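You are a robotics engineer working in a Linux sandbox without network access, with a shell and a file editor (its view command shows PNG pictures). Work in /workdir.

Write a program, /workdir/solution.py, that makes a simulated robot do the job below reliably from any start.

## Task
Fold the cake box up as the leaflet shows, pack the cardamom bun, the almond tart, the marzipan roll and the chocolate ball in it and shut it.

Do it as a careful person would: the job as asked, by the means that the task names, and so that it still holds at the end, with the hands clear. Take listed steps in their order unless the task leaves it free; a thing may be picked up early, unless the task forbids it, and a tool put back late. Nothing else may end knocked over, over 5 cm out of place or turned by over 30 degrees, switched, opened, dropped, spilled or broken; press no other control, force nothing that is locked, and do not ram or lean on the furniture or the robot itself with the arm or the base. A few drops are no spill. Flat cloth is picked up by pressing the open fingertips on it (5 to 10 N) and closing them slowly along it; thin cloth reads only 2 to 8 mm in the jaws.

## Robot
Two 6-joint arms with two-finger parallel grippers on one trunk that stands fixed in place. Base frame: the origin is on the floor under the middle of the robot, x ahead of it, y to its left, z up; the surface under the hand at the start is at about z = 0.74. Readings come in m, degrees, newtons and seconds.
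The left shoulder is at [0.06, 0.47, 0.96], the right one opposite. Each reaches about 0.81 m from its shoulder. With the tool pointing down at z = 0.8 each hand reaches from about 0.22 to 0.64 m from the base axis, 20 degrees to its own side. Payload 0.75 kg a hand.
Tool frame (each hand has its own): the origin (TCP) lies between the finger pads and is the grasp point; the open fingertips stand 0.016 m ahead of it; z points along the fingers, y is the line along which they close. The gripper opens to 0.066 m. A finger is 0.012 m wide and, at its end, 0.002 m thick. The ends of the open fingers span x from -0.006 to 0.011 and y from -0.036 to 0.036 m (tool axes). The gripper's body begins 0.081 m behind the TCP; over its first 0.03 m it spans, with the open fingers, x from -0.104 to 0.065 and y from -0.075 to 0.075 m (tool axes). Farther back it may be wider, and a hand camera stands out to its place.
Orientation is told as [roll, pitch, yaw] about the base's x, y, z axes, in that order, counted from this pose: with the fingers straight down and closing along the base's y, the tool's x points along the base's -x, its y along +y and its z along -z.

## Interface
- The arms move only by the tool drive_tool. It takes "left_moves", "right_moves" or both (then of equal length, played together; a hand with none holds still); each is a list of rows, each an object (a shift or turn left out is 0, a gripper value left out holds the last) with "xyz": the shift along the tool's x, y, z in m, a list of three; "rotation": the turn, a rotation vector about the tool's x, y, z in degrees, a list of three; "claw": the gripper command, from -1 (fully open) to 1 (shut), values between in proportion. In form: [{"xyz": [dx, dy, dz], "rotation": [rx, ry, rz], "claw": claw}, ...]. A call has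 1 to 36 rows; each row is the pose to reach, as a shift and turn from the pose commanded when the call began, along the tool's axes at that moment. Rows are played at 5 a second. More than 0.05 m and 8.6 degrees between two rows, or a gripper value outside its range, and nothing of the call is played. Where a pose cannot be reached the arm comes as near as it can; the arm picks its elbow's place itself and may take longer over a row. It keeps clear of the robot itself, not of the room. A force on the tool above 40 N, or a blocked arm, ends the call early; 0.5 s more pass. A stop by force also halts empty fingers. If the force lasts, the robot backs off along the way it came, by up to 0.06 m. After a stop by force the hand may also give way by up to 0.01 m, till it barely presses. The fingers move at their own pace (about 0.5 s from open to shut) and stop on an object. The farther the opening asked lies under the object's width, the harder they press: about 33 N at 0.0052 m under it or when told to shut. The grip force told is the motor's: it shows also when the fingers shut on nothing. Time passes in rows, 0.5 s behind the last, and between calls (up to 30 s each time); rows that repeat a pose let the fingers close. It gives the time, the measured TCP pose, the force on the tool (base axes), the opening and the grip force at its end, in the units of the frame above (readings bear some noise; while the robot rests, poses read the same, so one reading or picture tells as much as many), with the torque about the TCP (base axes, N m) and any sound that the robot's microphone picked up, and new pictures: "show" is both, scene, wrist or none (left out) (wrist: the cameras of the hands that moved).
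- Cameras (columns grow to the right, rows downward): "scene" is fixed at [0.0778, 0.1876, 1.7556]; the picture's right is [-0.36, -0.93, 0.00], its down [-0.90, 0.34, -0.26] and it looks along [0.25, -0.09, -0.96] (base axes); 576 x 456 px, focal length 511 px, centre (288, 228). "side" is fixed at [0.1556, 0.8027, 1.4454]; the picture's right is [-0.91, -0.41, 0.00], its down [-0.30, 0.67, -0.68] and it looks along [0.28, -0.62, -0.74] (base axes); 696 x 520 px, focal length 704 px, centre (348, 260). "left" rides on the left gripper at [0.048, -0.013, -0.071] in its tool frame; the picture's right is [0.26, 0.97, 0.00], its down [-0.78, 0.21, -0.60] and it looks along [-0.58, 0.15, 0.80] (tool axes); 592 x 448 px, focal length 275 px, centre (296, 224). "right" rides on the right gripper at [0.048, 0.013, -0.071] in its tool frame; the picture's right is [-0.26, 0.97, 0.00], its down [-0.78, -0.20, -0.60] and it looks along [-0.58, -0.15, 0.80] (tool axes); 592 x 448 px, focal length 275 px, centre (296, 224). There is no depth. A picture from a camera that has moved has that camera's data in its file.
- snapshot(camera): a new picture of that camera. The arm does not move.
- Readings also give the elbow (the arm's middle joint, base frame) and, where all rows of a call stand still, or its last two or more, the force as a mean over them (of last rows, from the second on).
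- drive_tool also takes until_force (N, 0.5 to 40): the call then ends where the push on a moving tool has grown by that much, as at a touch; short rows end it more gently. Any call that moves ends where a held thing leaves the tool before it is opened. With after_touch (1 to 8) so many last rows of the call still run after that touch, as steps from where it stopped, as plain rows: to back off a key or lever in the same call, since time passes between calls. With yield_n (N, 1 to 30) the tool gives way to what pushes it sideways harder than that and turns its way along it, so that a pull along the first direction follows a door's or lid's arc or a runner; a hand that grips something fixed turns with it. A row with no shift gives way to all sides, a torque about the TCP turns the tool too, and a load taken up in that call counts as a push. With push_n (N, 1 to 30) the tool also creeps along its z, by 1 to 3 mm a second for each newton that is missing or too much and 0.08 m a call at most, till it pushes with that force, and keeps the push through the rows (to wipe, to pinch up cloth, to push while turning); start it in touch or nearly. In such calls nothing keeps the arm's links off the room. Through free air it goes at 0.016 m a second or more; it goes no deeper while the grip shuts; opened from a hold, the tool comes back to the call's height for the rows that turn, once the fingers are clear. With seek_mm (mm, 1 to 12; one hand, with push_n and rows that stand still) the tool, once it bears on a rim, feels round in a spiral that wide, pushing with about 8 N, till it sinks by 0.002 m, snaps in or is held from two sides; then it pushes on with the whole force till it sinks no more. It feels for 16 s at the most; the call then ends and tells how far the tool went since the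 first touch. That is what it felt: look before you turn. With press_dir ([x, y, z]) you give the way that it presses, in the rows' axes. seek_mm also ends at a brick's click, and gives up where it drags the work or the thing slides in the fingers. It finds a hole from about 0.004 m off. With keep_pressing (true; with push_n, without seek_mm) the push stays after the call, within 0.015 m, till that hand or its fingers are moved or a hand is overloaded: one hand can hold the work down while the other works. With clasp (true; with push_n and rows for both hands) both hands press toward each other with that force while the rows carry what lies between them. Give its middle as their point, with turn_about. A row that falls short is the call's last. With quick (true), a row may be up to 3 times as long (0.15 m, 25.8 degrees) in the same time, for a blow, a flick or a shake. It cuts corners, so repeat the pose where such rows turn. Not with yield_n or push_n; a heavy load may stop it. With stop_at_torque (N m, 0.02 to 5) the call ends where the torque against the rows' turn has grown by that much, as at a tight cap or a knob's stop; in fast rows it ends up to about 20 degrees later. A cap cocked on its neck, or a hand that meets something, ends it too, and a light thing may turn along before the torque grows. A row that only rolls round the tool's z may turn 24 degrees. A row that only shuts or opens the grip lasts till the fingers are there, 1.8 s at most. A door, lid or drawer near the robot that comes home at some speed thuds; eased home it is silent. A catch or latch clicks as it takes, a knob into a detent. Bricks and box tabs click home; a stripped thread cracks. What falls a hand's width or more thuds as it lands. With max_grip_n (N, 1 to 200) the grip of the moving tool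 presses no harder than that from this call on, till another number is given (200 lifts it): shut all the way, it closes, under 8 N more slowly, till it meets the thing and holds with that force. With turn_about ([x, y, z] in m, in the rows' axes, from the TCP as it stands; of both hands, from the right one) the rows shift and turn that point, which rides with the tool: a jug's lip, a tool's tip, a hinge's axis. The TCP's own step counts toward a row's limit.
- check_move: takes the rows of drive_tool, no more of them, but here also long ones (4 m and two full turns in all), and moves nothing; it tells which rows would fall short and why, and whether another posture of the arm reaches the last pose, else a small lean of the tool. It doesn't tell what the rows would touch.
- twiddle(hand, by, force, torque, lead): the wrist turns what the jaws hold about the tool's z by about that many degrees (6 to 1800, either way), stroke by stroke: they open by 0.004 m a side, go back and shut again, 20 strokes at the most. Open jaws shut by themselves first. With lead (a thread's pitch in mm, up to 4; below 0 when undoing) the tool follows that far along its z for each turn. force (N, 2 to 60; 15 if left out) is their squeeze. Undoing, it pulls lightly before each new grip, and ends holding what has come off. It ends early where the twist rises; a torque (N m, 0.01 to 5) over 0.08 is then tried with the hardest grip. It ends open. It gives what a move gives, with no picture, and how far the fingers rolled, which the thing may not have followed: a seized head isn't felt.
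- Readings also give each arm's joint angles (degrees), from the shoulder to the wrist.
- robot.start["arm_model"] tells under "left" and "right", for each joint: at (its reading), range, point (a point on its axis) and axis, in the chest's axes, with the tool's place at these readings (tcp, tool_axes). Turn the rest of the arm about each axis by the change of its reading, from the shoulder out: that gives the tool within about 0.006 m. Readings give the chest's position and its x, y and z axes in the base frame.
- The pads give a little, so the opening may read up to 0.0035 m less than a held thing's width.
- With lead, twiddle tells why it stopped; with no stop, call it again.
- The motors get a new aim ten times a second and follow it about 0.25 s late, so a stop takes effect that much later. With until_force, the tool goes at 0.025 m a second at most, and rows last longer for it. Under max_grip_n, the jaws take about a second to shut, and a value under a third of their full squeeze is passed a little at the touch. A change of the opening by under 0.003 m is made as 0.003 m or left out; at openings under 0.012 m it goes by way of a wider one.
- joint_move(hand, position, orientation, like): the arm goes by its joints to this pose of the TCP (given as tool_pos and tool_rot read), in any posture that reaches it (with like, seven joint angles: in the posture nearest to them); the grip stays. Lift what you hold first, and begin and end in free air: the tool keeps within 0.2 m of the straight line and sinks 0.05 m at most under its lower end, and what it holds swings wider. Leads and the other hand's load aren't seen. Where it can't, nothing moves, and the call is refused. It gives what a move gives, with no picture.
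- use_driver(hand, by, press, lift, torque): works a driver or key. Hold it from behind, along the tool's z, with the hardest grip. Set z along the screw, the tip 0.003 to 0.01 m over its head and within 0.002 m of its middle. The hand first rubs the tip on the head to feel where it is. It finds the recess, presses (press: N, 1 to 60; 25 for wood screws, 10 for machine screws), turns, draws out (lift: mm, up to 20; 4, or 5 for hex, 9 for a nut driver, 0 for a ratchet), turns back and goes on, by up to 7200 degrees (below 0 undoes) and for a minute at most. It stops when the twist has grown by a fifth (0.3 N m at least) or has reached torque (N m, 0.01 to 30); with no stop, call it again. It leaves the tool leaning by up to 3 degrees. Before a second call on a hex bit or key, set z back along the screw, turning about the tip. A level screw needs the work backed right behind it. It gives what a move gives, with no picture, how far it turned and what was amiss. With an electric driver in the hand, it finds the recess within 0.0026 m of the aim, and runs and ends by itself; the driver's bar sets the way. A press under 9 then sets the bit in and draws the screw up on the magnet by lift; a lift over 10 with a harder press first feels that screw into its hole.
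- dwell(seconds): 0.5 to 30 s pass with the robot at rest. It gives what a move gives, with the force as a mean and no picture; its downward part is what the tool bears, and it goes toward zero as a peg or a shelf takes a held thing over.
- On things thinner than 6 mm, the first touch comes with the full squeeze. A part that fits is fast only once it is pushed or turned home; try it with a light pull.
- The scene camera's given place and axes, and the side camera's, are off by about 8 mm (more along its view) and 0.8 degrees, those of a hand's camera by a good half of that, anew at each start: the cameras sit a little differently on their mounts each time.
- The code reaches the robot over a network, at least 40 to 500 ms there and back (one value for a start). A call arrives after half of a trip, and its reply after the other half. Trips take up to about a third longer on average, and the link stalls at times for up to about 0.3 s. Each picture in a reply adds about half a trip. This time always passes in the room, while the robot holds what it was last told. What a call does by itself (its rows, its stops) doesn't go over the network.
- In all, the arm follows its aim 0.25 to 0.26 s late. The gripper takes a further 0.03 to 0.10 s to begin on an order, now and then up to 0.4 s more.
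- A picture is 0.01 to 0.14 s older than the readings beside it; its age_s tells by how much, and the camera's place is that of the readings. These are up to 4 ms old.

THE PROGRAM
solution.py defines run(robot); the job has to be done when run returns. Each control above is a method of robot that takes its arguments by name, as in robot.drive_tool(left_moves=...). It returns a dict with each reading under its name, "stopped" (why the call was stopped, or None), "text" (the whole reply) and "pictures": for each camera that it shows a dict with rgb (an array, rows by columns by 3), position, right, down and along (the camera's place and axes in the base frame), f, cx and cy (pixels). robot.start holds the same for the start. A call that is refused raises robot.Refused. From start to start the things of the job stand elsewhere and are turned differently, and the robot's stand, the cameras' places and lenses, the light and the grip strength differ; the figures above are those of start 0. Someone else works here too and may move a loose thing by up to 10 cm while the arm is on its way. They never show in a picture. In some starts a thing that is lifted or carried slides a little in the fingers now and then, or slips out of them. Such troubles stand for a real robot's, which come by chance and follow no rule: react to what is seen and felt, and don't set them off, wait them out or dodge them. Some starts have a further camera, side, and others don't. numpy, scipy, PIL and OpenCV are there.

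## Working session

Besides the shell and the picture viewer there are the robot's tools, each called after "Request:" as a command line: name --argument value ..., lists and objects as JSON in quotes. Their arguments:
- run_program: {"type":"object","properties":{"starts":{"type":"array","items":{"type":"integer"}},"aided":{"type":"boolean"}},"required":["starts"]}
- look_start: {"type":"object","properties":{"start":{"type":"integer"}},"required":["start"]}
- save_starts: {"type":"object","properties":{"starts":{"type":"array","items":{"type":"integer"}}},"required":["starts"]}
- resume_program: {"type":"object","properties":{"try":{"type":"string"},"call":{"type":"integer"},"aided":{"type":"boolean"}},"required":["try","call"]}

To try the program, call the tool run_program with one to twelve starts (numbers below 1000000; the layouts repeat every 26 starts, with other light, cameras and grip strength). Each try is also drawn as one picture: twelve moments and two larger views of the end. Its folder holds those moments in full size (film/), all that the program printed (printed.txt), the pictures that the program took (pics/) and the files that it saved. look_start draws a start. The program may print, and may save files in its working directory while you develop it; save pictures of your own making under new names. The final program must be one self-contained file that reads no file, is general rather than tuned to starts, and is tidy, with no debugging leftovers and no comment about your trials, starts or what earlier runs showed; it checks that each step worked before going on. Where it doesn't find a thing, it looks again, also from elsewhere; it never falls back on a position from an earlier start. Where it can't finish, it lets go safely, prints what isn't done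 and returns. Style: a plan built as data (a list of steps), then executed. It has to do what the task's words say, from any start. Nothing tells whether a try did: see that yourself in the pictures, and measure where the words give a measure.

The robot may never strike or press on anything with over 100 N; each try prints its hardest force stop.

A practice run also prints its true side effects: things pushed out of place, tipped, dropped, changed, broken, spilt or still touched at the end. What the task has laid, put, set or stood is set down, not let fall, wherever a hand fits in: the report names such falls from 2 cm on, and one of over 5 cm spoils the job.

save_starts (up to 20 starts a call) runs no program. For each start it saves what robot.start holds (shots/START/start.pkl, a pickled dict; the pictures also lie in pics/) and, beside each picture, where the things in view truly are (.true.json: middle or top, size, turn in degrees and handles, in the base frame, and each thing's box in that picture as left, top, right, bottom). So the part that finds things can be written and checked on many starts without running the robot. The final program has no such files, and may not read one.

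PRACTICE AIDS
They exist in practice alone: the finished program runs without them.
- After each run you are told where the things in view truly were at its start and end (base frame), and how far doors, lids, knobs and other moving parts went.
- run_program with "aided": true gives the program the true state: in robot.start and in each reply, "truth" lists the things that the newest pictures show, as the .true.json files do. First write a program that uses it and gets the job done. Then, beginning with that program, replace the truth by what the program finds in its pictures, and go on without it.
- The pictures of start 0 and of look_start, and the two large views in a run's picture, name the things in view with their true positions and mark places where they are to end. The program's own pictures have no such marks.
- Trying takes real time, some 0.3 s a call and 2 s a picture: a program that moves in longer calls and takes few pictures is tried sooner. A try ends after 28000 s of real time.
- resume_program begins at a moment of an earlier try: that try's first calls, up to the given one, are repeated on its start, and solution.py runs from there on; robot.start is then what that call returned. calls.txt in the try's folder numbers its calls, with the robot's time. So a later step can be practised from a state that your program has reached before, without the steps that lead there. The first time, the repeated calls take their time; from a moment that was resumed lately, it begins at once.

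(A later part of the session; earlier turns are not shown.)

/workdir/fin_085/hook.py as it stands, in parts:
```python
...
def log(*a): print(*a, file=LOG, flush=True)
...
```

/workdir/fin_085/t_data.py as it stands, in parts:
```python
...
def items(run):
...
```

Request:
run_program --starts '[213,182,185,158,190,196]' --aided true

```text
start 213: the program ran to its end; ended at 616 s after 368 calls; force stops 0; side effects: cake roll broken; picture: runs/087_start213/film.png
truly, at the start (base frame, m): cake box middle [0.344, 0.155, 0.741], turned 11.0 degrees; cardamom bun middle [0.414, -0.102, 0.757], turned -127.0 degrees; cake box inside top [0.343, 0.156, 0.743], turned 11.0 degrees; almond tart middle [0.439, -0.224, 0.757], turned -43.0 degrees; marzipan roll middle [0.491, -0.155, 0.756], turned -32.0 degrees; chocolate ball middle [0.362, -0.167, 0.759], turned -127.0 degrees; cake tray middle [0.428, -0.163, 0.745], turned -127.0 degrees; cake box front wall middle [0.364, 0.053, 0.741], turned to -0.0 degrees (shut 90.0, open 0.0); cake box wall top middle [0.37, 0.024, 0.741], turned to -0.0 degrees (shut 90.0, open 0.0); cake box inner wall middle [0.376, -0.005, 0.741], turned to -0.0 degrees (shut 90.0, open 0.0); cake box left front ear middle [0.248, 0.031, 0.741], turned to -0.0 degrees (shut 90.0, open 0.0); cake box left side middle [0.228, 0.131, 0.741], turned to 0.0 degrees (shut 90.0, open 0.0); cake box right front ear middle [0.48, 0.078, 0.741], turned to -0.0 degrees (shut 90.0, open 0.0); cake box right side middle [0.459, 0.178, 0.741], turned to -0.0 degrees (shut 90.0, open 0.0); cake box back wall middle [0.323, 0.256, 0.741], turned to -0.0 degrees (shut 90.0, open 0.0); cake box left back ear middle [0.208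, 0.232, 0.741], turned to 0.0 degrees (shut 90.0, open 0.0)
truly, at the end (base frame, m): cake box middle [0.344, 0.155, 0.741], turned 11.0 degrees; cardamom bun middle [0.411, -0.098, 0.757], turned -121.0 degrees; cake box inside top [0.343, 0.156, 0.743], turned 11.0 degrees; almond tart middle [0.445, -0.232, 0.757], turned -41.0 degrees; marzipan roll middle [0.492, -0.17, 0.756], turned -31.0 degrees; chocolate ball middle [0.374, -0.172, 0.759], turned -123.0 degrees; cake box lid flap middle [0.285, 0.444, 0.741], turned to 0.0 degrees (shut 90.0, open 0.0); cake box lid middle [0.304, 0.352, 0.741], turned to 0.0 degrees (shut 90.0, open 0.0); cake box right lid wing middle [0.408, 0.376, 0.741], turned to 0.0 degrees (shut 90.0, open 0.0); cake box left lid wing middle [0.198, 0.334, 0.741], turned to 0.0 degrees (shut 90.0, open 0.0); cake box back wall middle [0.323, 0.256, 0.741], turned to -0.0 degrees (shut 90.0, open 0.0); cake box right back ear middle [0.439, 0.279, 0.741], turned to 0.0 degrees (shut 90.0, open 0.0); cake box left back ear middle [0.208, 0.232, 0.741], turned to 0.0 degrees (shut 90.0, open 0.0); cake tray middle [0.43, -0.167, 0.745], turned -125.0 degrees; cake box right side middle [0.459, 0.178, 0.741], turned to -0.0 degrees (shut 90.0, open 0.0); cake box left side middle [0.228, 0.131, 0.741], turned to 0.0 degrees (shut 90.0, open 0.0)
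truly, parts that move: cake box front wall turns from 90 (shut) to 0 (open) degrees: -0 at the start, -0 to -0 on the way, -0 at the end; cake box wall top turns from 90 (shut) to 0 (open) degrees: -0 at the start, -0 to -0 on the way, -0 at the end; cake box inner wall turns from 90 (shut) to 0 (open) degrees: -0 at the start, -0 to -0 on the way, -0 at the end; cake box left front ear turns from 90 (shut) to 0 (open) degrees: -0 at the start, -0 to -0 on the way, -0 at the end; cake box left side turns from 90 (shut) to 0 (open) degrees: 0 at the start, 0 to 0 on the way, 0 at the end; cake box right front ear turns from 90 (shut) to 0 (open) degrees: -0 at the start, -0 to -0 on the way, -0 at the end; cake box right side turns from 90 (shut) to 0 (open) degrees: -0 at the start, -0 to -0 on the way, -0 at the end; cake box back wall turns from 90 (shut) to 0 (open) degrees: -0 at the start, -0 to -0 on the way, -0 at the end
The box is folded, packed and shut.

start 182: the program ran to its end; ended at 599 s after 372 calls; force stops 0; side effects: none; picture: runs/087_start182/film.png
truly, at the start (base frame, m): cake box middle [0.313, 0.167, 0.741], turned -15.0 degrees; cardamom bun middle [0.471, -0.09, 0.757], turned -157.0 degrees; cake box inside top [0.313, 0.169, 0.743], turned -15.0 degrees; almond tart middle [0.43, -0.207, 0.757], turned -73.0 degrees; marzipan roll middle [0.51, -0.175, 0.756], turned -62.0 degrees; chocolate ball middle [0.393, -0.12, 0.759], turned -157.0 degrees; cake tray middle [0.452, -0.149, 0.745], turned -157.0 degrees; cake box right side middle [0.427, 0.136, 0.741], turned to -0.0 degrees (shut 90.0, open 0.0); cake box back wall middle [0.34, 0.267, 0.741], turned to -0.0 degrees (shut 90.0, open 0.0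); cake box right back ear middle [0.453, 0.235, 0.741], turned to 0.0 degrees (shut 90.0, open 0.0); cake box right front ear middle [0.4, 0.037, 0.741], turned to -0.0 degrees (shut 90.0, open 0.0); cake box front wall middle [0.286, 0.068, 0.741], turned to -0.0 degrees (shut 90.0, open 0.0); cake box wall top middle [0.278, 0.039, 0.741], turned to -0.0 degrees (shut 90.0, open 0.0); cake box left side middle [0.199, 0.198, 0.741], turned to -0.0 degrees (shut 90.0, open 0.0); cake box lid middle [0.365, 0.362, 0.741], turned to 0.0 degrees (shut 90.0, open 0.0); cake box right lid wing middle [0.47, 0.337, 0.741], turned to 0.0 degrees (shut 90.0, open 0.0)
truly, at the end (base frame, m): cake box middle [0.313, 0.167, 0.741], turned -15.0 degrees; cardamom bun middle [0.491, -0.077, 0.757], turned -151.0 degrees; cake box inside top [0.313, 0.169, 0.743], turned -15.0 degrees; almond tart middle [0.457, -0.203, 0.757], turned -68.0 degrees; marzipan roll middle [0.519, -0.171, 0.756], turned -60.0 degrees; chocolate ball middle [0.417, -0.116, 0.759], turned -149.0 degrees; cake box left lid wing middle [0.263, 0.393, 0.741], turned to 0.0 degrees (shut 90.0, open 0.0); cake box lid middle [0.365, 0.362, 0.741], turned to 0.0 degrees (shut 90.0, open 0.0); cake box lid flap middle [0.39, 0.452, 0.741], turned to 0.0 degrees (shut 90.0, open 0.0); cake box left back ear middle [0.226, 0.297, 0.741], turned to 0.0 degrees (shut 90.0, open 0.0); cake box back wall middle [0.34, 0.267, 0.741], turned to -0.0 degrees (shut 90.0, open 0.0); cake box right lid wing middle [0.47, 0.337, 0.741], turned to 0.0 degrees (shut 90.0, open 0.0); cake box right back ear middle [0.453, 0.235, 0.741], turned to 0.0 degrees (shut 90.0, open 0.0); cake box left side middle [0.199,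 0.198, 0.741], turned to -0.0 degrees (shut 90.0, open 0.0); cake tray middle [0.483, -0.139, 0.745], turned -149.0 degrees; cake box right side middle [0.427, 0.136, 0.741], turned to -0.0 degrees (shut 90.0, open 0.0)
truly, parts that move: cake box right side turns from 90 (shut) to 0 (open) degrees: -0 at the start, -0 to -0 on the way, -0 at the end; cake box back wall turns from 90 (shut) to 0 (open) degrees: -0 at the start, -0 to -0 on the way, -0 at the end; cake box right back ear turns from 90 (shut) to 0 (open) degrees: 0 at the start, 0 to 0 on the way, 0 at the end; cake box right front ear turns from 90 (shut) to 0 (open) degrees: -0 at the start, -0 to -0 on the way, -0 at the end; cake box front wall turns from 90 (shut) to 0 (open) degrees: -0 at the start, -0 to -0 on the way, -0 at the end; cake box wall top turns from 90 (shut) to 0 (open) degrees: -0 at the start, -0 to -0 on the way, -0 at the end; cake box left side turns from 90 (shut) to 0 (open) degrees: -0 at the start, -0 to -0 on the way, -0 at the end; cake box lid turns from 90 (shut) to 0 (open) degrees: 0 at the start, 0 to 0 on the way, 0 at the end
The box is folded, packed and shut.

start 185: the program ran to its end; ended at 592 s after 368 calls; force stops 0; side effects: none; picture: runs/087_start185/film.png
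truly, at the start (base frame, m): cake box middle [0.373, 0.099, 0.741], turned -2.0 degrees; cardamom bun middle [0.399, -0.226, 0.757], turned -41.0 degrees; cake box inside top [0.373, 0.101, 0.743], turned -2.0 degrees; almond tart middle [0.521, -0.211, 0.757], turned 43.0 degrees; marzipan roll middle [0.457, -0.154, 0.756], turned 54.0 degrees; chocolate ball middle [0.459, -0.283, 0.759], turned -41.0 degrees; cake tray middle [0.46, -0.217, 0.745], turned -41.0 degrees; cake box left side middle [0.255, 0.103, 0.741], turned to -0.0 degrees (shut 90.0, open 0.0); cake box front wall middle [0.37, -0.004, 0.741], turned to -0.0 degrees (shut 90.0, open 0.0); cake box wall top middle [0.369, -0.034, 0.741], turned to -0.0 degrees (shut 90.0, open 0.0); cake box left front ear middle [0.252, 0.0, 0.741], turned to -0.0 degrees (shut 90.0, open 0.0); cake box back wall middle [0.376, 0.203, 0.741], turned to -0.0 degrees (shut 90.0, open 0.0); cake box inner wall middle [0.368, -0.063, 0.741], turned to -0.0 degrees (shut 90.0, open 0.0); cake box left back ear middle [0.258, 0.205, 0.741], turned to 0.0 degrees (shut 90.0, open 0.0); cake box right side middle [0.491, 0.096, 0.741], turned to -0.0 degrees (shut 90.0, open 0.0); cake box right front ear middle [0.488, -0.007, 0.741], turned to -0.0 degrees (shut 90.0, open 0.0)
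truly, at the end (base frame, m): cake box middle [0.369, 0.103, 0.741], turned -2.0 degrees; cardamom bun middle [0.4, -0.221, 0.757], turned -44.0 degrees; cake box inside top [0.369, 0.105, 0.743], turned -2.0 degrees; almond tart middle [0.52, -0.203, 0.757], turned 45.0 degrees; marzipan roll middle [0.451, -0.145, 0.756], turned 56.0 degrees; chocolate ball middle [0.462, -0.276, 0.759], turned -44.0 degrees; cake box lid flap middle [0.382, 0.398, 0.741], turned to -0.0 degrees (shut 90.0, open 0.0); cake box left lid wing middle [0.271, 0.312, 0.741], turned to 0.0 degrees (shut 90.0, open 0.0); cake box lid middle [0.378, 0.304, 0.741], turned to 0.0 degrees (shut 90.0, open 0.0); cake tray middle [0.456, -0.207, 0.745], turned -42.0 degrees; cake box left back ear middle [0.256, 0.211, 0.742], turned to 0.0 degrees (shut 90.0, open 0.0); cake box right lid wing middle [0.485, 0.303, 0.741], turned to 0.0 degrees (shut 90.0, open 0.0); cake box back wall middle [0.374, 0.206, 0.742], turned to -0.0 degrees (shut 90.0, open 0.0); cake box right back ear middle [0.492, 0.201, 0.742], turned to 0.0 degrees (shut 90.0, open 0.0); cake box inner wall middle [0.363, -0.059, 0.741], turned to -0.0 degrees (shut 90.0, open 0.0); cake box left side middle [0.251, 0.108, 0.741], turned to -0.0 degrees (shut 90.0, open 0.0)
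truly, parts that move: cake box left side turns from 90 (shut) to 0 (open) degrees: -0 at the start, -0 to -0 on the way, -0 at the end; cake box front wall turns from 90 (shut) to 0 (open) degrees: -0 at the start, -0 to -0 on the way, 0 at the end; cake box wall top turns from 90 (shut) to 0 (open) degrees: -0 at the start, -0 to -0 on the way, 0 at the end; cake box left front ear turns from 90 (shut) to 0 (open) degrees: -0 at the start, -0 to -0 on the way, 0 at the end; cake box back wall turns from 90 (shut) to 0 (open) degrees: -0 at the start, -0 to -0 on the way, -0 at the end; cake box inner wall turns from 90 (shut) to 0 (open) degrees: -0 at the start, -0 to -0 on the way, -0 at the end; cake box left back ear turns from 90 (shut) to 0 (open) degrees: 0 at the start, 0 to 0 on the way, 0 at the end; cake box right side turns from 90 (shut) to 0 (open) degrees: -0 at the start, -0 to -0 on the way, 0 at the end
The box is folded, packed and shut.

start 158: the program ran to its end; ended at 684 s after 360 calls; force stops 0; side effects: none; picture: runs/087_start158/film.png
truly, at the start (base frame, m): cake box middle [0.364, 0.149, 0.741], turned -4.0 degrees; cardamom bun middle [0.411, -0.212, 0.757], turned -89.0 degrees; cake box inside top [0.364, 0.151, 0.743], turned -4.0 degrees; almond tart middle [0.505, -0.293, 0.757], turned -5.0 degrees; marzipan roll middle [0.504, -0.206, 0.756], turned 6.0 degrees; chocolate ball middle [0.41, -0.295, 0.759], turned -89.0 degrees; cake box front wall middle [0.357, 0.046, 0.741], turned to -0.0 degrees (shut 90.0, open 0.0); cake box wall top middle [0.355, 0.017, 0.741], turned to -0.0 degrees (shut 90.0, open 0.0); cake box inner wall middle [0.353, -0.013, 0.741], turned to -0.0 degrees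 (shut 90.0, open 0.0); cake box left front ear middle [0.239, 0.055, 0.741], turned to -0.0 degrees (shut 90.0, open 0.0); cake box right front ear middle [0.475, 0.039, 0.741], turned to -0.0 degrees (shut 90.0, open 0.0); cake tray middle [0.459, -0.251, 0.745], turned -89.0 degrees; cake box left side middle [0.246, 0.158, 0.741], turned to -0.0 degrees (shut 90.0, open 0.0); cake box right side middle [0.482, 0.141, 0.741], turned to -0.0 degrees (shut 90.0, open 0.0); cake box back wall middle [0.371, 0.253, 0.741], turned to -0.0 degrees (shut 90.0, open 0.0); cake box left back ear middle [0.253, 0.26, 0.741], turned to 0.0 degrees (shut 90.0, open 0.0)
truly, at the end (base frame, m): cake box middle [0.364, 0.149, 0.741], turned -4.0 degrees; cardamom bun middle [0.409, -0.217, 0.757], turned -84.0 degrees; cake box inside top [0.364, 0.151, 0.743], turned -4.0 degrees; almond tart middle [0.502, -0.309, 0.757], turned -3.0 degrees; marzipan roll middle [0.495, -0.213, 0.756], turned 9.0 degrees; chocolate ball middle [0.411, -0.306, 0.759], turned -88.0 degrees; cake box left lid wing middle [0.271, 0.361, 0.741], turned to 0.0 degrees (shut 90.0, open 0.0); cake box lid flap middle [0.384, 0.444, 0.741], turned to 0.0 degrees (shut 90.0, open 0.0); cake box lid middle [0.378, 0.35, 0.741], turned to 0.0 degrees (shut 90.0, open 0.0); cake tray middle [0.45, -0.266, 0.745], turned -92.0 degrees; cake box left back ear middle [0.253, 0.26, 0.741], turned to 0.0 degrees (shut 90.0, open 0.0); cake box back wall middle [0.371, 0.253, 0.741], turned to -0.0 degrees (shut 90.0, open 0.0); cake box right lid wing middle [0.485, 0.346, 0.741], turned to 0.0 degrees (shut 90.0, open 0.0); cake box right back ear middle [0.489, 0.244, 0.741], turned to 0.0 degrees (shut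 90.0, open 0.0); cake box left side middle [0.246, 0.158, 0.741], turned to -0.0 degrees (shut 90.0, open 0.0); cake box right side middle [0.482, 0.141, 0.741], turned to -0.0 degrees (shut 90.0, open 0.0)
truly, parts that move: cake box front wall turns from 90 (shut) to 0 (open) degrees: -0 at the start, -0 to -0 on the way, -0 at the end; cake box wall top turns from 90 (shut) to 0 (open) degrees: -0 at the start, -0 to -0 on the way, -0 at the end; cake box inner wall turns from 90 (shut) to 0 (open) degrees: -0 at the start, -0 to -0 on the way, -0 at the end; cake box left front ear turns from 90 (shut) to 0 (open) degrees: -0 at the start, -0 to -0 on the way, -0 at the end; cake box right front ear turns from 90 (shut) to 0 (open) degrees: -0 at the start, -0 to -0 on the way, -0 at the end; cake box left side turns from 90 (shut) to 0 (open) degrees: -0 at the start, -0 to -0 on the way, -0 at the end; cake box right side turns from 90 (shut) to 0 (open) degrees: -0 at the start, -0 to -0 on the way, -0 at the end; cake box back wall turns from 90 (shut) to 0 (open) degrees: -0 at the start, -0 to -0 on the way, -0 at the end
The box is folded, packed and shut.

start 190: the program ran to its end; ended at 597 s after 364 calls; force stops 0; side effects: none; picture: runs/087_start190/film.png
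truly, at the start (base frame, m): cake box middle [0.25, 0.158, 0.741], turned 34.0 degrees; cardamom bun middle [0.334, -0.184, 0.757], turned -96.0 degrees; cake box inside top [0.249, 0.159, 0.743], turned 34.0 degrees; almond tart middle [0.417, -0.276, 0.757], turned -12.0 degrees; marzipan roll middle [0.427, -0.19, 0.756], turned -1.0 degrees; chocolate ball middle [0.323, -0.267, 0.759], turned -96.0 degrees; cake tray middle [0.377, -0.229, 0.745], turned -96.0 degrees; cake box front wall middle [0.307, 0.072, 0.741], turned to -0.0 degrees (shut 90.0, open 0.0); cake box wall top middle [0.324, 0.047, 0.741], turned to -0.0 degrees (shut 90.0, open 0.0); cake box inner wall middle [0.341, 0.023, 0.741], turned to -0.0 degrees (shut 90.0, open 0.0); cake box left front ear middle [0.209, 0.007, 0.741], turned to -0.0 degrees (shut 90.0, open 0.0); cake box left side middle [0.152, 0.092, 0.741], turned to 0.0 degrees (shut 90.0, open 0.0); cake box right front ear middle [0.405, 0.138, 0.741], turned to -0.0 degrees (shut 90.0, open 0.0); cake box right side middle [0.348, 0.224, 0.741], turned to -0.0 degrees (shut 90.0, open 0.0); cake box back wall middle [0.192, 0.243, 0.741], turned to -0.0 degrees (shut 90.0, open 0.0); cake box left back ear middle [0.095, 0.177, 0.741], turned to 0.0 degrees (shut 90.0, open 0.0)
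truly, at the end (base frame, m): cake box middle [0.25, 0.158, 0.741], turned 34.0 degrees; cardamom bun middle [0.335, -0.186, 0.757], turned -99.0 degrees; cake box inside top [0.249, 0.159, 0.743], turned 34.0 degrees; almond tart middle [0.417, -0.278, 0.757], turned -17.0 degrees; marzipan roll middle [0.422, -0.2, 0.756], turned 0.0 degrees; chocolate ball middle [0.321, -0.274, 0.759], turned -94.0 degrees; cake box right lid wing middle [0.224, 0.387, 0.741], turned to 0.0 degrees (shut 90.0, open 0.0); cake box right back ear middle [0.29, 0.309, 0.741], turned to 0.0 degrees (shut 90.0, open 0.0); cake tray middle [0.373, -0.235, 0.745], turned -94.0 degrees; cake box lid middle [0.137, 0.325, 0.741], turned to -0.0 degrees (shut 90.0, open 0.0); cake box right side middle [0.348, 0.224, 0.741], turned to -0.0 degrees (shut 90.0, open 0.0); cake box back wall middle [0.192, 0.243, 0.741], turned to -0.0 degrees (shut 90.0, open 0.0); cake box lid flap middle [0.085, 0.402, 0.741], turned to 0.0 degrees (shut 90.0, open 0.0); cake box right front ear middle [0.405, 0.138, 0.741], turned to -0.0 degrees (shut 90.0, open 0.0); cake box left back ear middle [0.095, 0.177, 0.741], turned to 0.0 degrees (shut 90.0, open 0.0); cake box leaflet middle [0.603, 0.189, 0.873], turned -88.0 degrees
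truly, parts that move: cake box front wall turns from 90 (shut) to 0 (open) degrees: -0 at the start, -0 to -0 on the way, -0 at the end; cake box wall top turns from 90 (shut) to 0 (open) degrees: -0 at the start, -0 to -0 on the way, -0 at the end; cake box inner wall turns from 90 (shut) to 0 (open) degrees: -0 at the start, -0 to -0 on the way, -0 at the end; cake box left front ear turns from 90 (shut) to 0 (open) degrees: -0 at the start, -0 to -0 on the way, -0 at the end; cake box left side turns from 90 (shut) to 0 (open) degrees: 0 at the start, 0 to 0 on the way, 0 at the end; cake box right front ear turns from 90 (shut) to 0 (open) degrees: -0 at the start, -0 to -0 on the way, -0 at the end; cake box right side turns from 90 (shut) to 0 (open) degrees: -0 at the start, -0 to -0 on the way, -0 at the end; cake box back wall turns from 90 (shut) to 0 (open) degrees: -0 at the start, -0 to -0 on the way, -0 at the end
The box is folded, packed and shut.

start 196: the program ran to its end; ended at 613 s after 370 calls; force stops 0; side effects: cake tart broken; picture: runs/087_start196/film.png
truly, at the start (base frame, m): cake box middle [0.299, 0.22, 0.741], turned -16.0 degrees; cardamom bun middle [0.405, -0.109, 0.757], turned -121.0 degrees; cake box inside top [0.3, 0.221, 0.743], turned -16.0 degrees; almond tart middle [0.442, -0.227, 0.757], turned -37.0 degrees; marzipan roll middle [0.487, -0.153, 0.756], turned -26.0 degrees; chocolate ball middle [0.36, -0.179, 0.759], turned -121.0 degrees; cake tray middle [0.425, -0.167, 0.745], turned -121.0 degrees; cake box front wall middle [0.271, 0.12, 0.741], turned to -0.0 degrees (shut 90.0, open 0.0); cake box wall top middle [0.263, 0.092, 0.741], turned to -0.0 degrees (shut 90.0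, open 0.0); cake box right front ear middle [0.385, 0.089, 0.741], turned to -0.0 degrees (shut 90.0, open 0.0); cake box inner wall middle [0.255, 0.063, 0.741], turned to -0.0 degrees (shut 90.0, open 0.0); cake box right side middle [0.413, 0.188, 0.741], turned to -0.0 degrees (shut 90.0, open 0.0); cake box left front ear middle [0.158, 0.153, 0.741], turned to -0.0 degrees (shut 90.0, open 0.0); cake box left side middle [0.185, 0.252, 0.741], turned to -0.0 degrees (shut 90.0, open 0.0); cake box back wall middle [0.327, 0.319, 0.741], turned to -0.0 degrees (shut 90.0, open 0.0); cake box right back ear middle [0.44, 0.287, 0.741], turned to 0.0 degrees (shut 90.0, open 0.0)
truly, at the end (base frame, m): cake box middle [0.299, 0.22, 0.741], turned -16.0 degrees; cardamom bun middle [0.409, -0.107, 0.757], turned -122.0 degrees; cake box inside top [0.3, 0.221, 0.743], turned -16.0 degrees; almond tart middle [0.44, -0.228, 0.757], turned -37.0 degrees; marzipan roll middle [0.487, -0.152, 0.756], turned -25.0 degrees; chocolate ball middle [0.361, -0.178, 0.759], turned -120.0 degrees; cake box left lid wing middle [0.251, 0.446, 0.741], turned to 0.0 degrees (shut 90.0, open 0.0); cake box lid middle [0.353, 0.414, 0.741], turned to 0.0 degrees (shut 90.0, open 0.0); cake box left back ear middle [0.213, 0.35, 0.741], turned to 0.0 degrees (shut 90.0, open 0.0); cake box back wall middle [0.327, 0.319, 0.741], turned to -0.0 degrees (shut 90.0, open 0.0); cake box lid flap middle [0.379, 0.504, 0.741], turned to 0.0 degrees (shut 90.0, open 0.0); cake box right lid wing middle [0.457, 0.388, 0.741], turned to 0.0 degrees (shut 90.0, open 0.0); cake box right back ear middle [0.44, 0.287, 0.741], turned to 0.0 degrees (shut 90.0, open 0.0); cake box left side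 middle [0.185, 0.252, 0.741], turned to -0.0 degrees (shut 90.0, open 0.0); cake tray middle [0.425, -0.167, 0.745], turned -120.0 degrees; cake box right side middle [0.413, 0.188, 0.741], turned to -0.0 degrees (shut 90.0, open 0.0)
truly, parts that move: cake box front wall turns from 90 (shut) to 0 (open) degrees: -0 at the start, -0 to -0 on the way, -0 at the end; cake box wall top turns from 90 (shut) to 0 (open) degrees: -0 at the start, -0 to -0 on the way, -0 at the end; cake box right front ear turns from 90 (shut) to 0 (open) degrees: -0 at the start, -0 to -0 on the way, -0 at the end; cake box inner wall turns from 90 (shut) to 0 (open) degrees: -0 at the start, -0 to -0 on the way, -0 at the end; cake box right side turns from 90 (shut) to 0 (open) degrees: -0 at the start, -0 to -0 on the way, -0 at the end; cake box left front ear turns from 90 (shut) to 0 (open) degrees: -0 at the start, -0 to -0 on the way, -0 at the end; cake box left side turns from 90 (shut) to 0 (open) degrees: -0 at the start, -0 to -0 on the way, -0 at the end; cake box back wall turns from 90 (shut) to 0 (open) degrees: -0 at the start, -0 to -0 on the way, -0 at the end
The box is folded, packed and shut.
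```

```bash
cd /workdir; grep -h "^T " runs/087_start213/log.txt | head -1 | cut -c1-400; python3 - <<'E'
import glob,numpy as np,collections
R=collections.defaultdict(list)
for f in sorted(glob.glob('/workdir/runs/087*/log.txt')):
    for l in open(f):
        if l.startswith('X '):
            _,c,L,h,dt,a,b=l.split(); R[c,float(L),int(h)].append((*map(float,b.split('/')),float(dt),float(a.split('/')[1])))
for k,v in R.items():
    v=np.array(v); print(k,'w mean %.1f min %.1f max %.1f'%(v[:,0].mean(),v[:,0].min(),v[:,0].max()),'F mean %.1f min %.1f max %.1f'%(v[:,1].mean(),v[:,1].min(),v[:,1].max()),'n>3.7:',(v[:,1]>3.7).sum(),'/',len(v),'endmax %.1f'%v[:,3].max(),'dt',np.round(v[:,2].mean(),1))
E
grep "^X bun" runs/087_start213/log.txt | awk '{printf "%s/%s:%s ",$3,$4,$7}'; echo; grep "^X roll" runs/087_start213/log.txt | awk '{printf "%s/%s:%s>%s ",$3,$4,$6,$7}'; echo; grep "^X tart" runs/087_start196/log.txt | awk '{printf "%s/%s:%s>%s ",$3,$4,$6,$7}'; echo; grep -c STOP runs/087*/log.txt
```

```text
T {'name': 'cardamom bun', 'centre': [0.414, -0.102, 0.757], 'size': [0.054, 0.054, 0.026], 'yaw': -127.0, 'tilt': 0, 'foot_top_z': [0.744, 0.77]}
('bun', 1.0, 16) w mean 47.5 min 42.1 max 51.5 F mean 2.0 min 0.4 max 3.6 n>3.7: 0 / 24 endmax 4.4 dt 1.8
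('bun', 1.6, 16) w mean 45.6 min 42.5 max 50.2 F mean 3.0 min 1.2 max 4.3 n>3.7: 6 / 24 endmax 4.3 dt 2.0
('bun', 2.2, 16) w mean 45.4 min 42.2 max 48.3 F mean 3.0 min 0.8 max 4.8 n>3.7: 8 / 24 endmax 4.7 dt 1.9
('bun', 3.0, 16) w mean 45.0 min 41.4 max 49.2 F mean 3.2 min 1.6 max 4.6 n>3.7: 8 / 24 endmax 4.7 dt 1.9
('bun', 3.0, 9) w mean 44.7 min 41.0 max 48.3 F mean 3.4 min 1.1 max 5.0 n>3.7: 11 / 24 endmax 8.6 dt 2.3
('tart', 1.0, 16) w mean 38.7 min 34.2 max 44.6 F mean 1.5 min 0.2 max 3.3 n>3.7: 0 / 12 endmax 3.4 dt 2.1
('tart', 1.6, 16) w mean 36.8 min 33.1 max 41.3 F mean 2.4 min 1.1 max 4.2 n>3.7: 3 / 12 endmax 4.0 dt 2.0
('tart', 2.2, 16) w mean 35.9 min 31.3 max 37.8 F mean 2.7 min 1.8 max 4.1 n>3.7: 1 / 12 endmax 5.1 dt 2.0
('tart', 3.0, 16) w mean 34.6 min 31.7 max 37.7 F mean 3.7 min 2.2 max 4.5 n>3.7: 8 / 12 endmax 4.7 dt 2.2
('tart', 3.0, 9) w mean 34.5 min 31.3 max 39.0 F mean 3.6 min 1.9 max 4.7 n>3.7: 7 / 12 endmax 9.7 dt 2.3
('roll', 1.0, 16) w mean 23.0 min 19.7 max 30.4 F mean 1.7 min 0.6 max 3.4 n>3.7: 0 / 12 endmax 3.9 dt 1.9
('roll', 1.6, 16) w mean 21.5 min 19.4 max 22.8 F mean 2.7 min 1.0 max 4.7 n>3.7: 5 / 12 endmax 4.1 dt 2.1
('roll', 2.2, 16) w mean 21.6 min 17.9 max 23.4 F mean 2.1 min 0.1 max 4.4 n>3.7: 1 / 12 endmax 3.8 dt 2.2
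('roll', 3.0, 16) w mean 20.7 min 17.9 max 22.8 F mean 3.7 min 1.9 max 9.6 n>3.7: 4 / 12 endmax 4.0 dt 2.3
('roll', 3.0, 9) w mean 20.2 min 17.0 max 22.6 F mean 3.4 min 1.6 max 4.7 n>3.7: 6 / 12 endmax 4.6 dt 2.1
('ball', 1.0, 16) w mean 30.5 min 27.8 max 32.4 F mean 1.8 min 0.4 max 3.6 n>3.7: 0 / 12 endmax 3.7 dt 1.5
('ball', 1.6, 16) w mean 27.9 min 26.4 max 29.3 F mean 3.7 min 2.8 max 4.4 n>3.7: 6 / 12 endmax 4.4 dt 1.9
('ball', 2.2, 16) w mean 28.4 min 26.2 max 31.4 F mean 3.3 min 1.2 max 4.6 n>3.7: 6 / 12 endmax 4.3 dt 1.8
('ball', 3.0, 16) w mean 28.0 min 25.9 max 30.2 F mean 3.7 min 2.0 max 5.2 n>3.7: 7 / 12 endmax 5.3 dt 1.9
('ball', 3.0, 9) w mean 27.6 min 25.8 max 29.5 F mean 4.0 min 2.8 max 4.7 n>3.7: 8 / 12 endmax 4.7 dt 2.2
1.0/16:50.4/0.8 1.6/16:43.2/3.8 2.2/16:44.6/3.2 3/16:45.8/1.6 3/9:43.4/4.0 1.0/16:43.7/2.8 1.6/16:43.8/3.6 2.2/16:42.2/4.3 3/16:42.7/3.7 3/9:45.0/2.1 1.0/16:49.0/0.9 1.6/16:44.8/2.3 2.2/16:42.9/3.5 3/16:42.9/3.9 3/9:42.1/4.4 1.0/16:45.0/2.7 1.6/16:45.0/2.9 2.2/16:43.0/3.4 3/16:42.9/3.6 3/9:47.4/1.1 
1.0/16:22.4/1.3>22.4/1.6 1.6/16:22.7/1.3>22.7/1.0 2.2/16:22.2/1.6>22.2/1.1 3/16:19.5/3.9>19.5/4.5 3/9:18.9/3.6>18.9/3.4 1.0/16:30.4/0.7>30.4/0.6 1.6/16:19.4/3.5>19.4/3.9 2.2/16:17.9/3.8>17.9/4.4 3/16:19.4/1.5>17.9/9.6 3/9:17.0/4.1>17.0/4.7 
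1.0/16:39.2/0.6>39.2/0.8 1.6/16:36.7/1.6>36.7/1.5 2.2/16:33.1/3.8>33.1/3.5 3/16:32.4/3.8>32.4/4.3 3/9:32.4/3.9>32.4/4.4 1.0/16:34.2/1.6>34.2/1.7 1.6/16:33.1/3.3>33.1/4.1 2.2/16:31.3/5.1>31.3/4.1 3/16:31.7/4.1>31.7/3.8 3/9:31.3/3.7>31.3/4.3 
runs/087_start158/log.txt:0
runs/087_start182/log.txt:0
runs/087_start185/log.txt:0
runs/087_start190/log.txt:0
runs/087_start196/log.txt:0
runs/087_start213/log.txt:0
```

```bash
cd /workdir; ls fin; wc -l fin/*.py; cat mk3.sh; grep -n "Hinge(" fin/*.py; grep -n "slant" fin/*.py
```

```text
a_geom.py
b_box.py
c_arm.py
d_find.py
e_job.py
f_fold.py
g_pack.py
hook.py
t_cakes0.py
t_cakes1.py
t_cakes2.py
t_cakes3.py
t_cal.py
t_col.py
t_data.py
t_dry.py
t_find.py
t_fit.py
t_lay.py
   155 fin/a_geom.py
   376 fin/b_box.py
   248 fin/c_arm.py
   205 fin/d_find.py
   314 fin/e_job.py
   329 fin/f_fold.py
   457 fin/g_pack.py
   134 fin/hook.py
    10 fin/t_cakes0.py
    14 fin/t_cakes1.py
    14 fin/t_cakes2.py
    15 fin/t_cakes3.py
    16 fin/t_cal.py
    10 fin/t_col.py
    45 fin/t_data.py
    86 fin/t_dry.py
    11 fin/t_find.py
    22 fin/t_fit.py
    12 fin/t_lay.py
  2473 total
# ./mk3.sh            -> clean solution.py
# ./mk3.sh 'CODE'     -> with the dev hook; CODE sets RESUME, FIRST, LAST, ...
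cd /workdir; cat fin/[a-g]_*.py > solution.py
if [ -n "$1" ]; then cat fin/hook.py >> solution.py; echo "$1" >> solution.py; fi
python3 -m py_compile solution.py
fin/e_job.py:284:    hinge, height = Hinge(job, f'{side} side', spin=0), 36 if job.packed else 22
fin/f_fold.py:96:    hinge, folds = Hinge(job, name), 0
fin/f_fold.py:147:    job.look(Hinge(job, f'{side} side', (0, sy * 73.3 + 30)).view, [job.rig.picture('left')])
fin/f_fold.py:174:    hinge, edge = Hinge(job, 'front wall', slant=True), 60 + 54 * cos(job.angle('inner wall'))
fin/f_fold.py:197:    hinge = Hinge(job, 'front wall', (np.clip(near, -55, 0), 0), 270, slant=True)
fin/g_pack.py:42:    hinge, (wall, lid, flap) = Hinge(job, 'back wall'), lid_angles(job)
fin/g_pack.py:65:    hinge, (wall, lid, _) = Hinge(job, 'back wall'), lid_angles(job)
fin/g_pack.py:96:    return Hinge(job, 'back wall').aim((2.2, 45.5), -lean, JAWS, (-push, -down), JAWS / 2)
fin/g_pack.py:101:    hinge, (wall, lid, _) = Hinge(job, 'back wall'), lid_angles(job)
fin/g_pack.py:156:    hinge, lean = Hinge(job, 'back wall'), 30
fin/e_job.py:166:    def __init__(self, job, name, shift=(0, 0), spin=None, slant=False):
fin/e_job.py:168:        self.job, self.name, self.middle, self.slant = job, name, np.add(middle, shift), slant
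fin/e_job.py:176:        axes = aim.axes @ turn([0, self.slant * self.outer * max(-7, lean / 4), 0])
fin/f_fold.py:127:        slant, jaws = np.array([sx * np.interp(angle, (35, 90), (-7, 3)), 0]), polar(spin)
fin/f_fold.py:128:        slant += (7 - slant @ jaws) * jaws
fin/f_fold.py:129:        aim = job.aim((*pin + (sx * 91.4, sy * 73.3), 3), heading(slant), np.hypot(*slant), spin + 180 * flip, width)
fin/f_fold.py:174:    hinge, edge = Hinge(job, 'front wall', slant=True), 60 + 54 * cos(job.angle('inner wall'))
fin/f_fold.py:197:    hinge = Hinge(job, 'front wall', (np.clip(near, -55, 0), 0), 270, slant=True)
```

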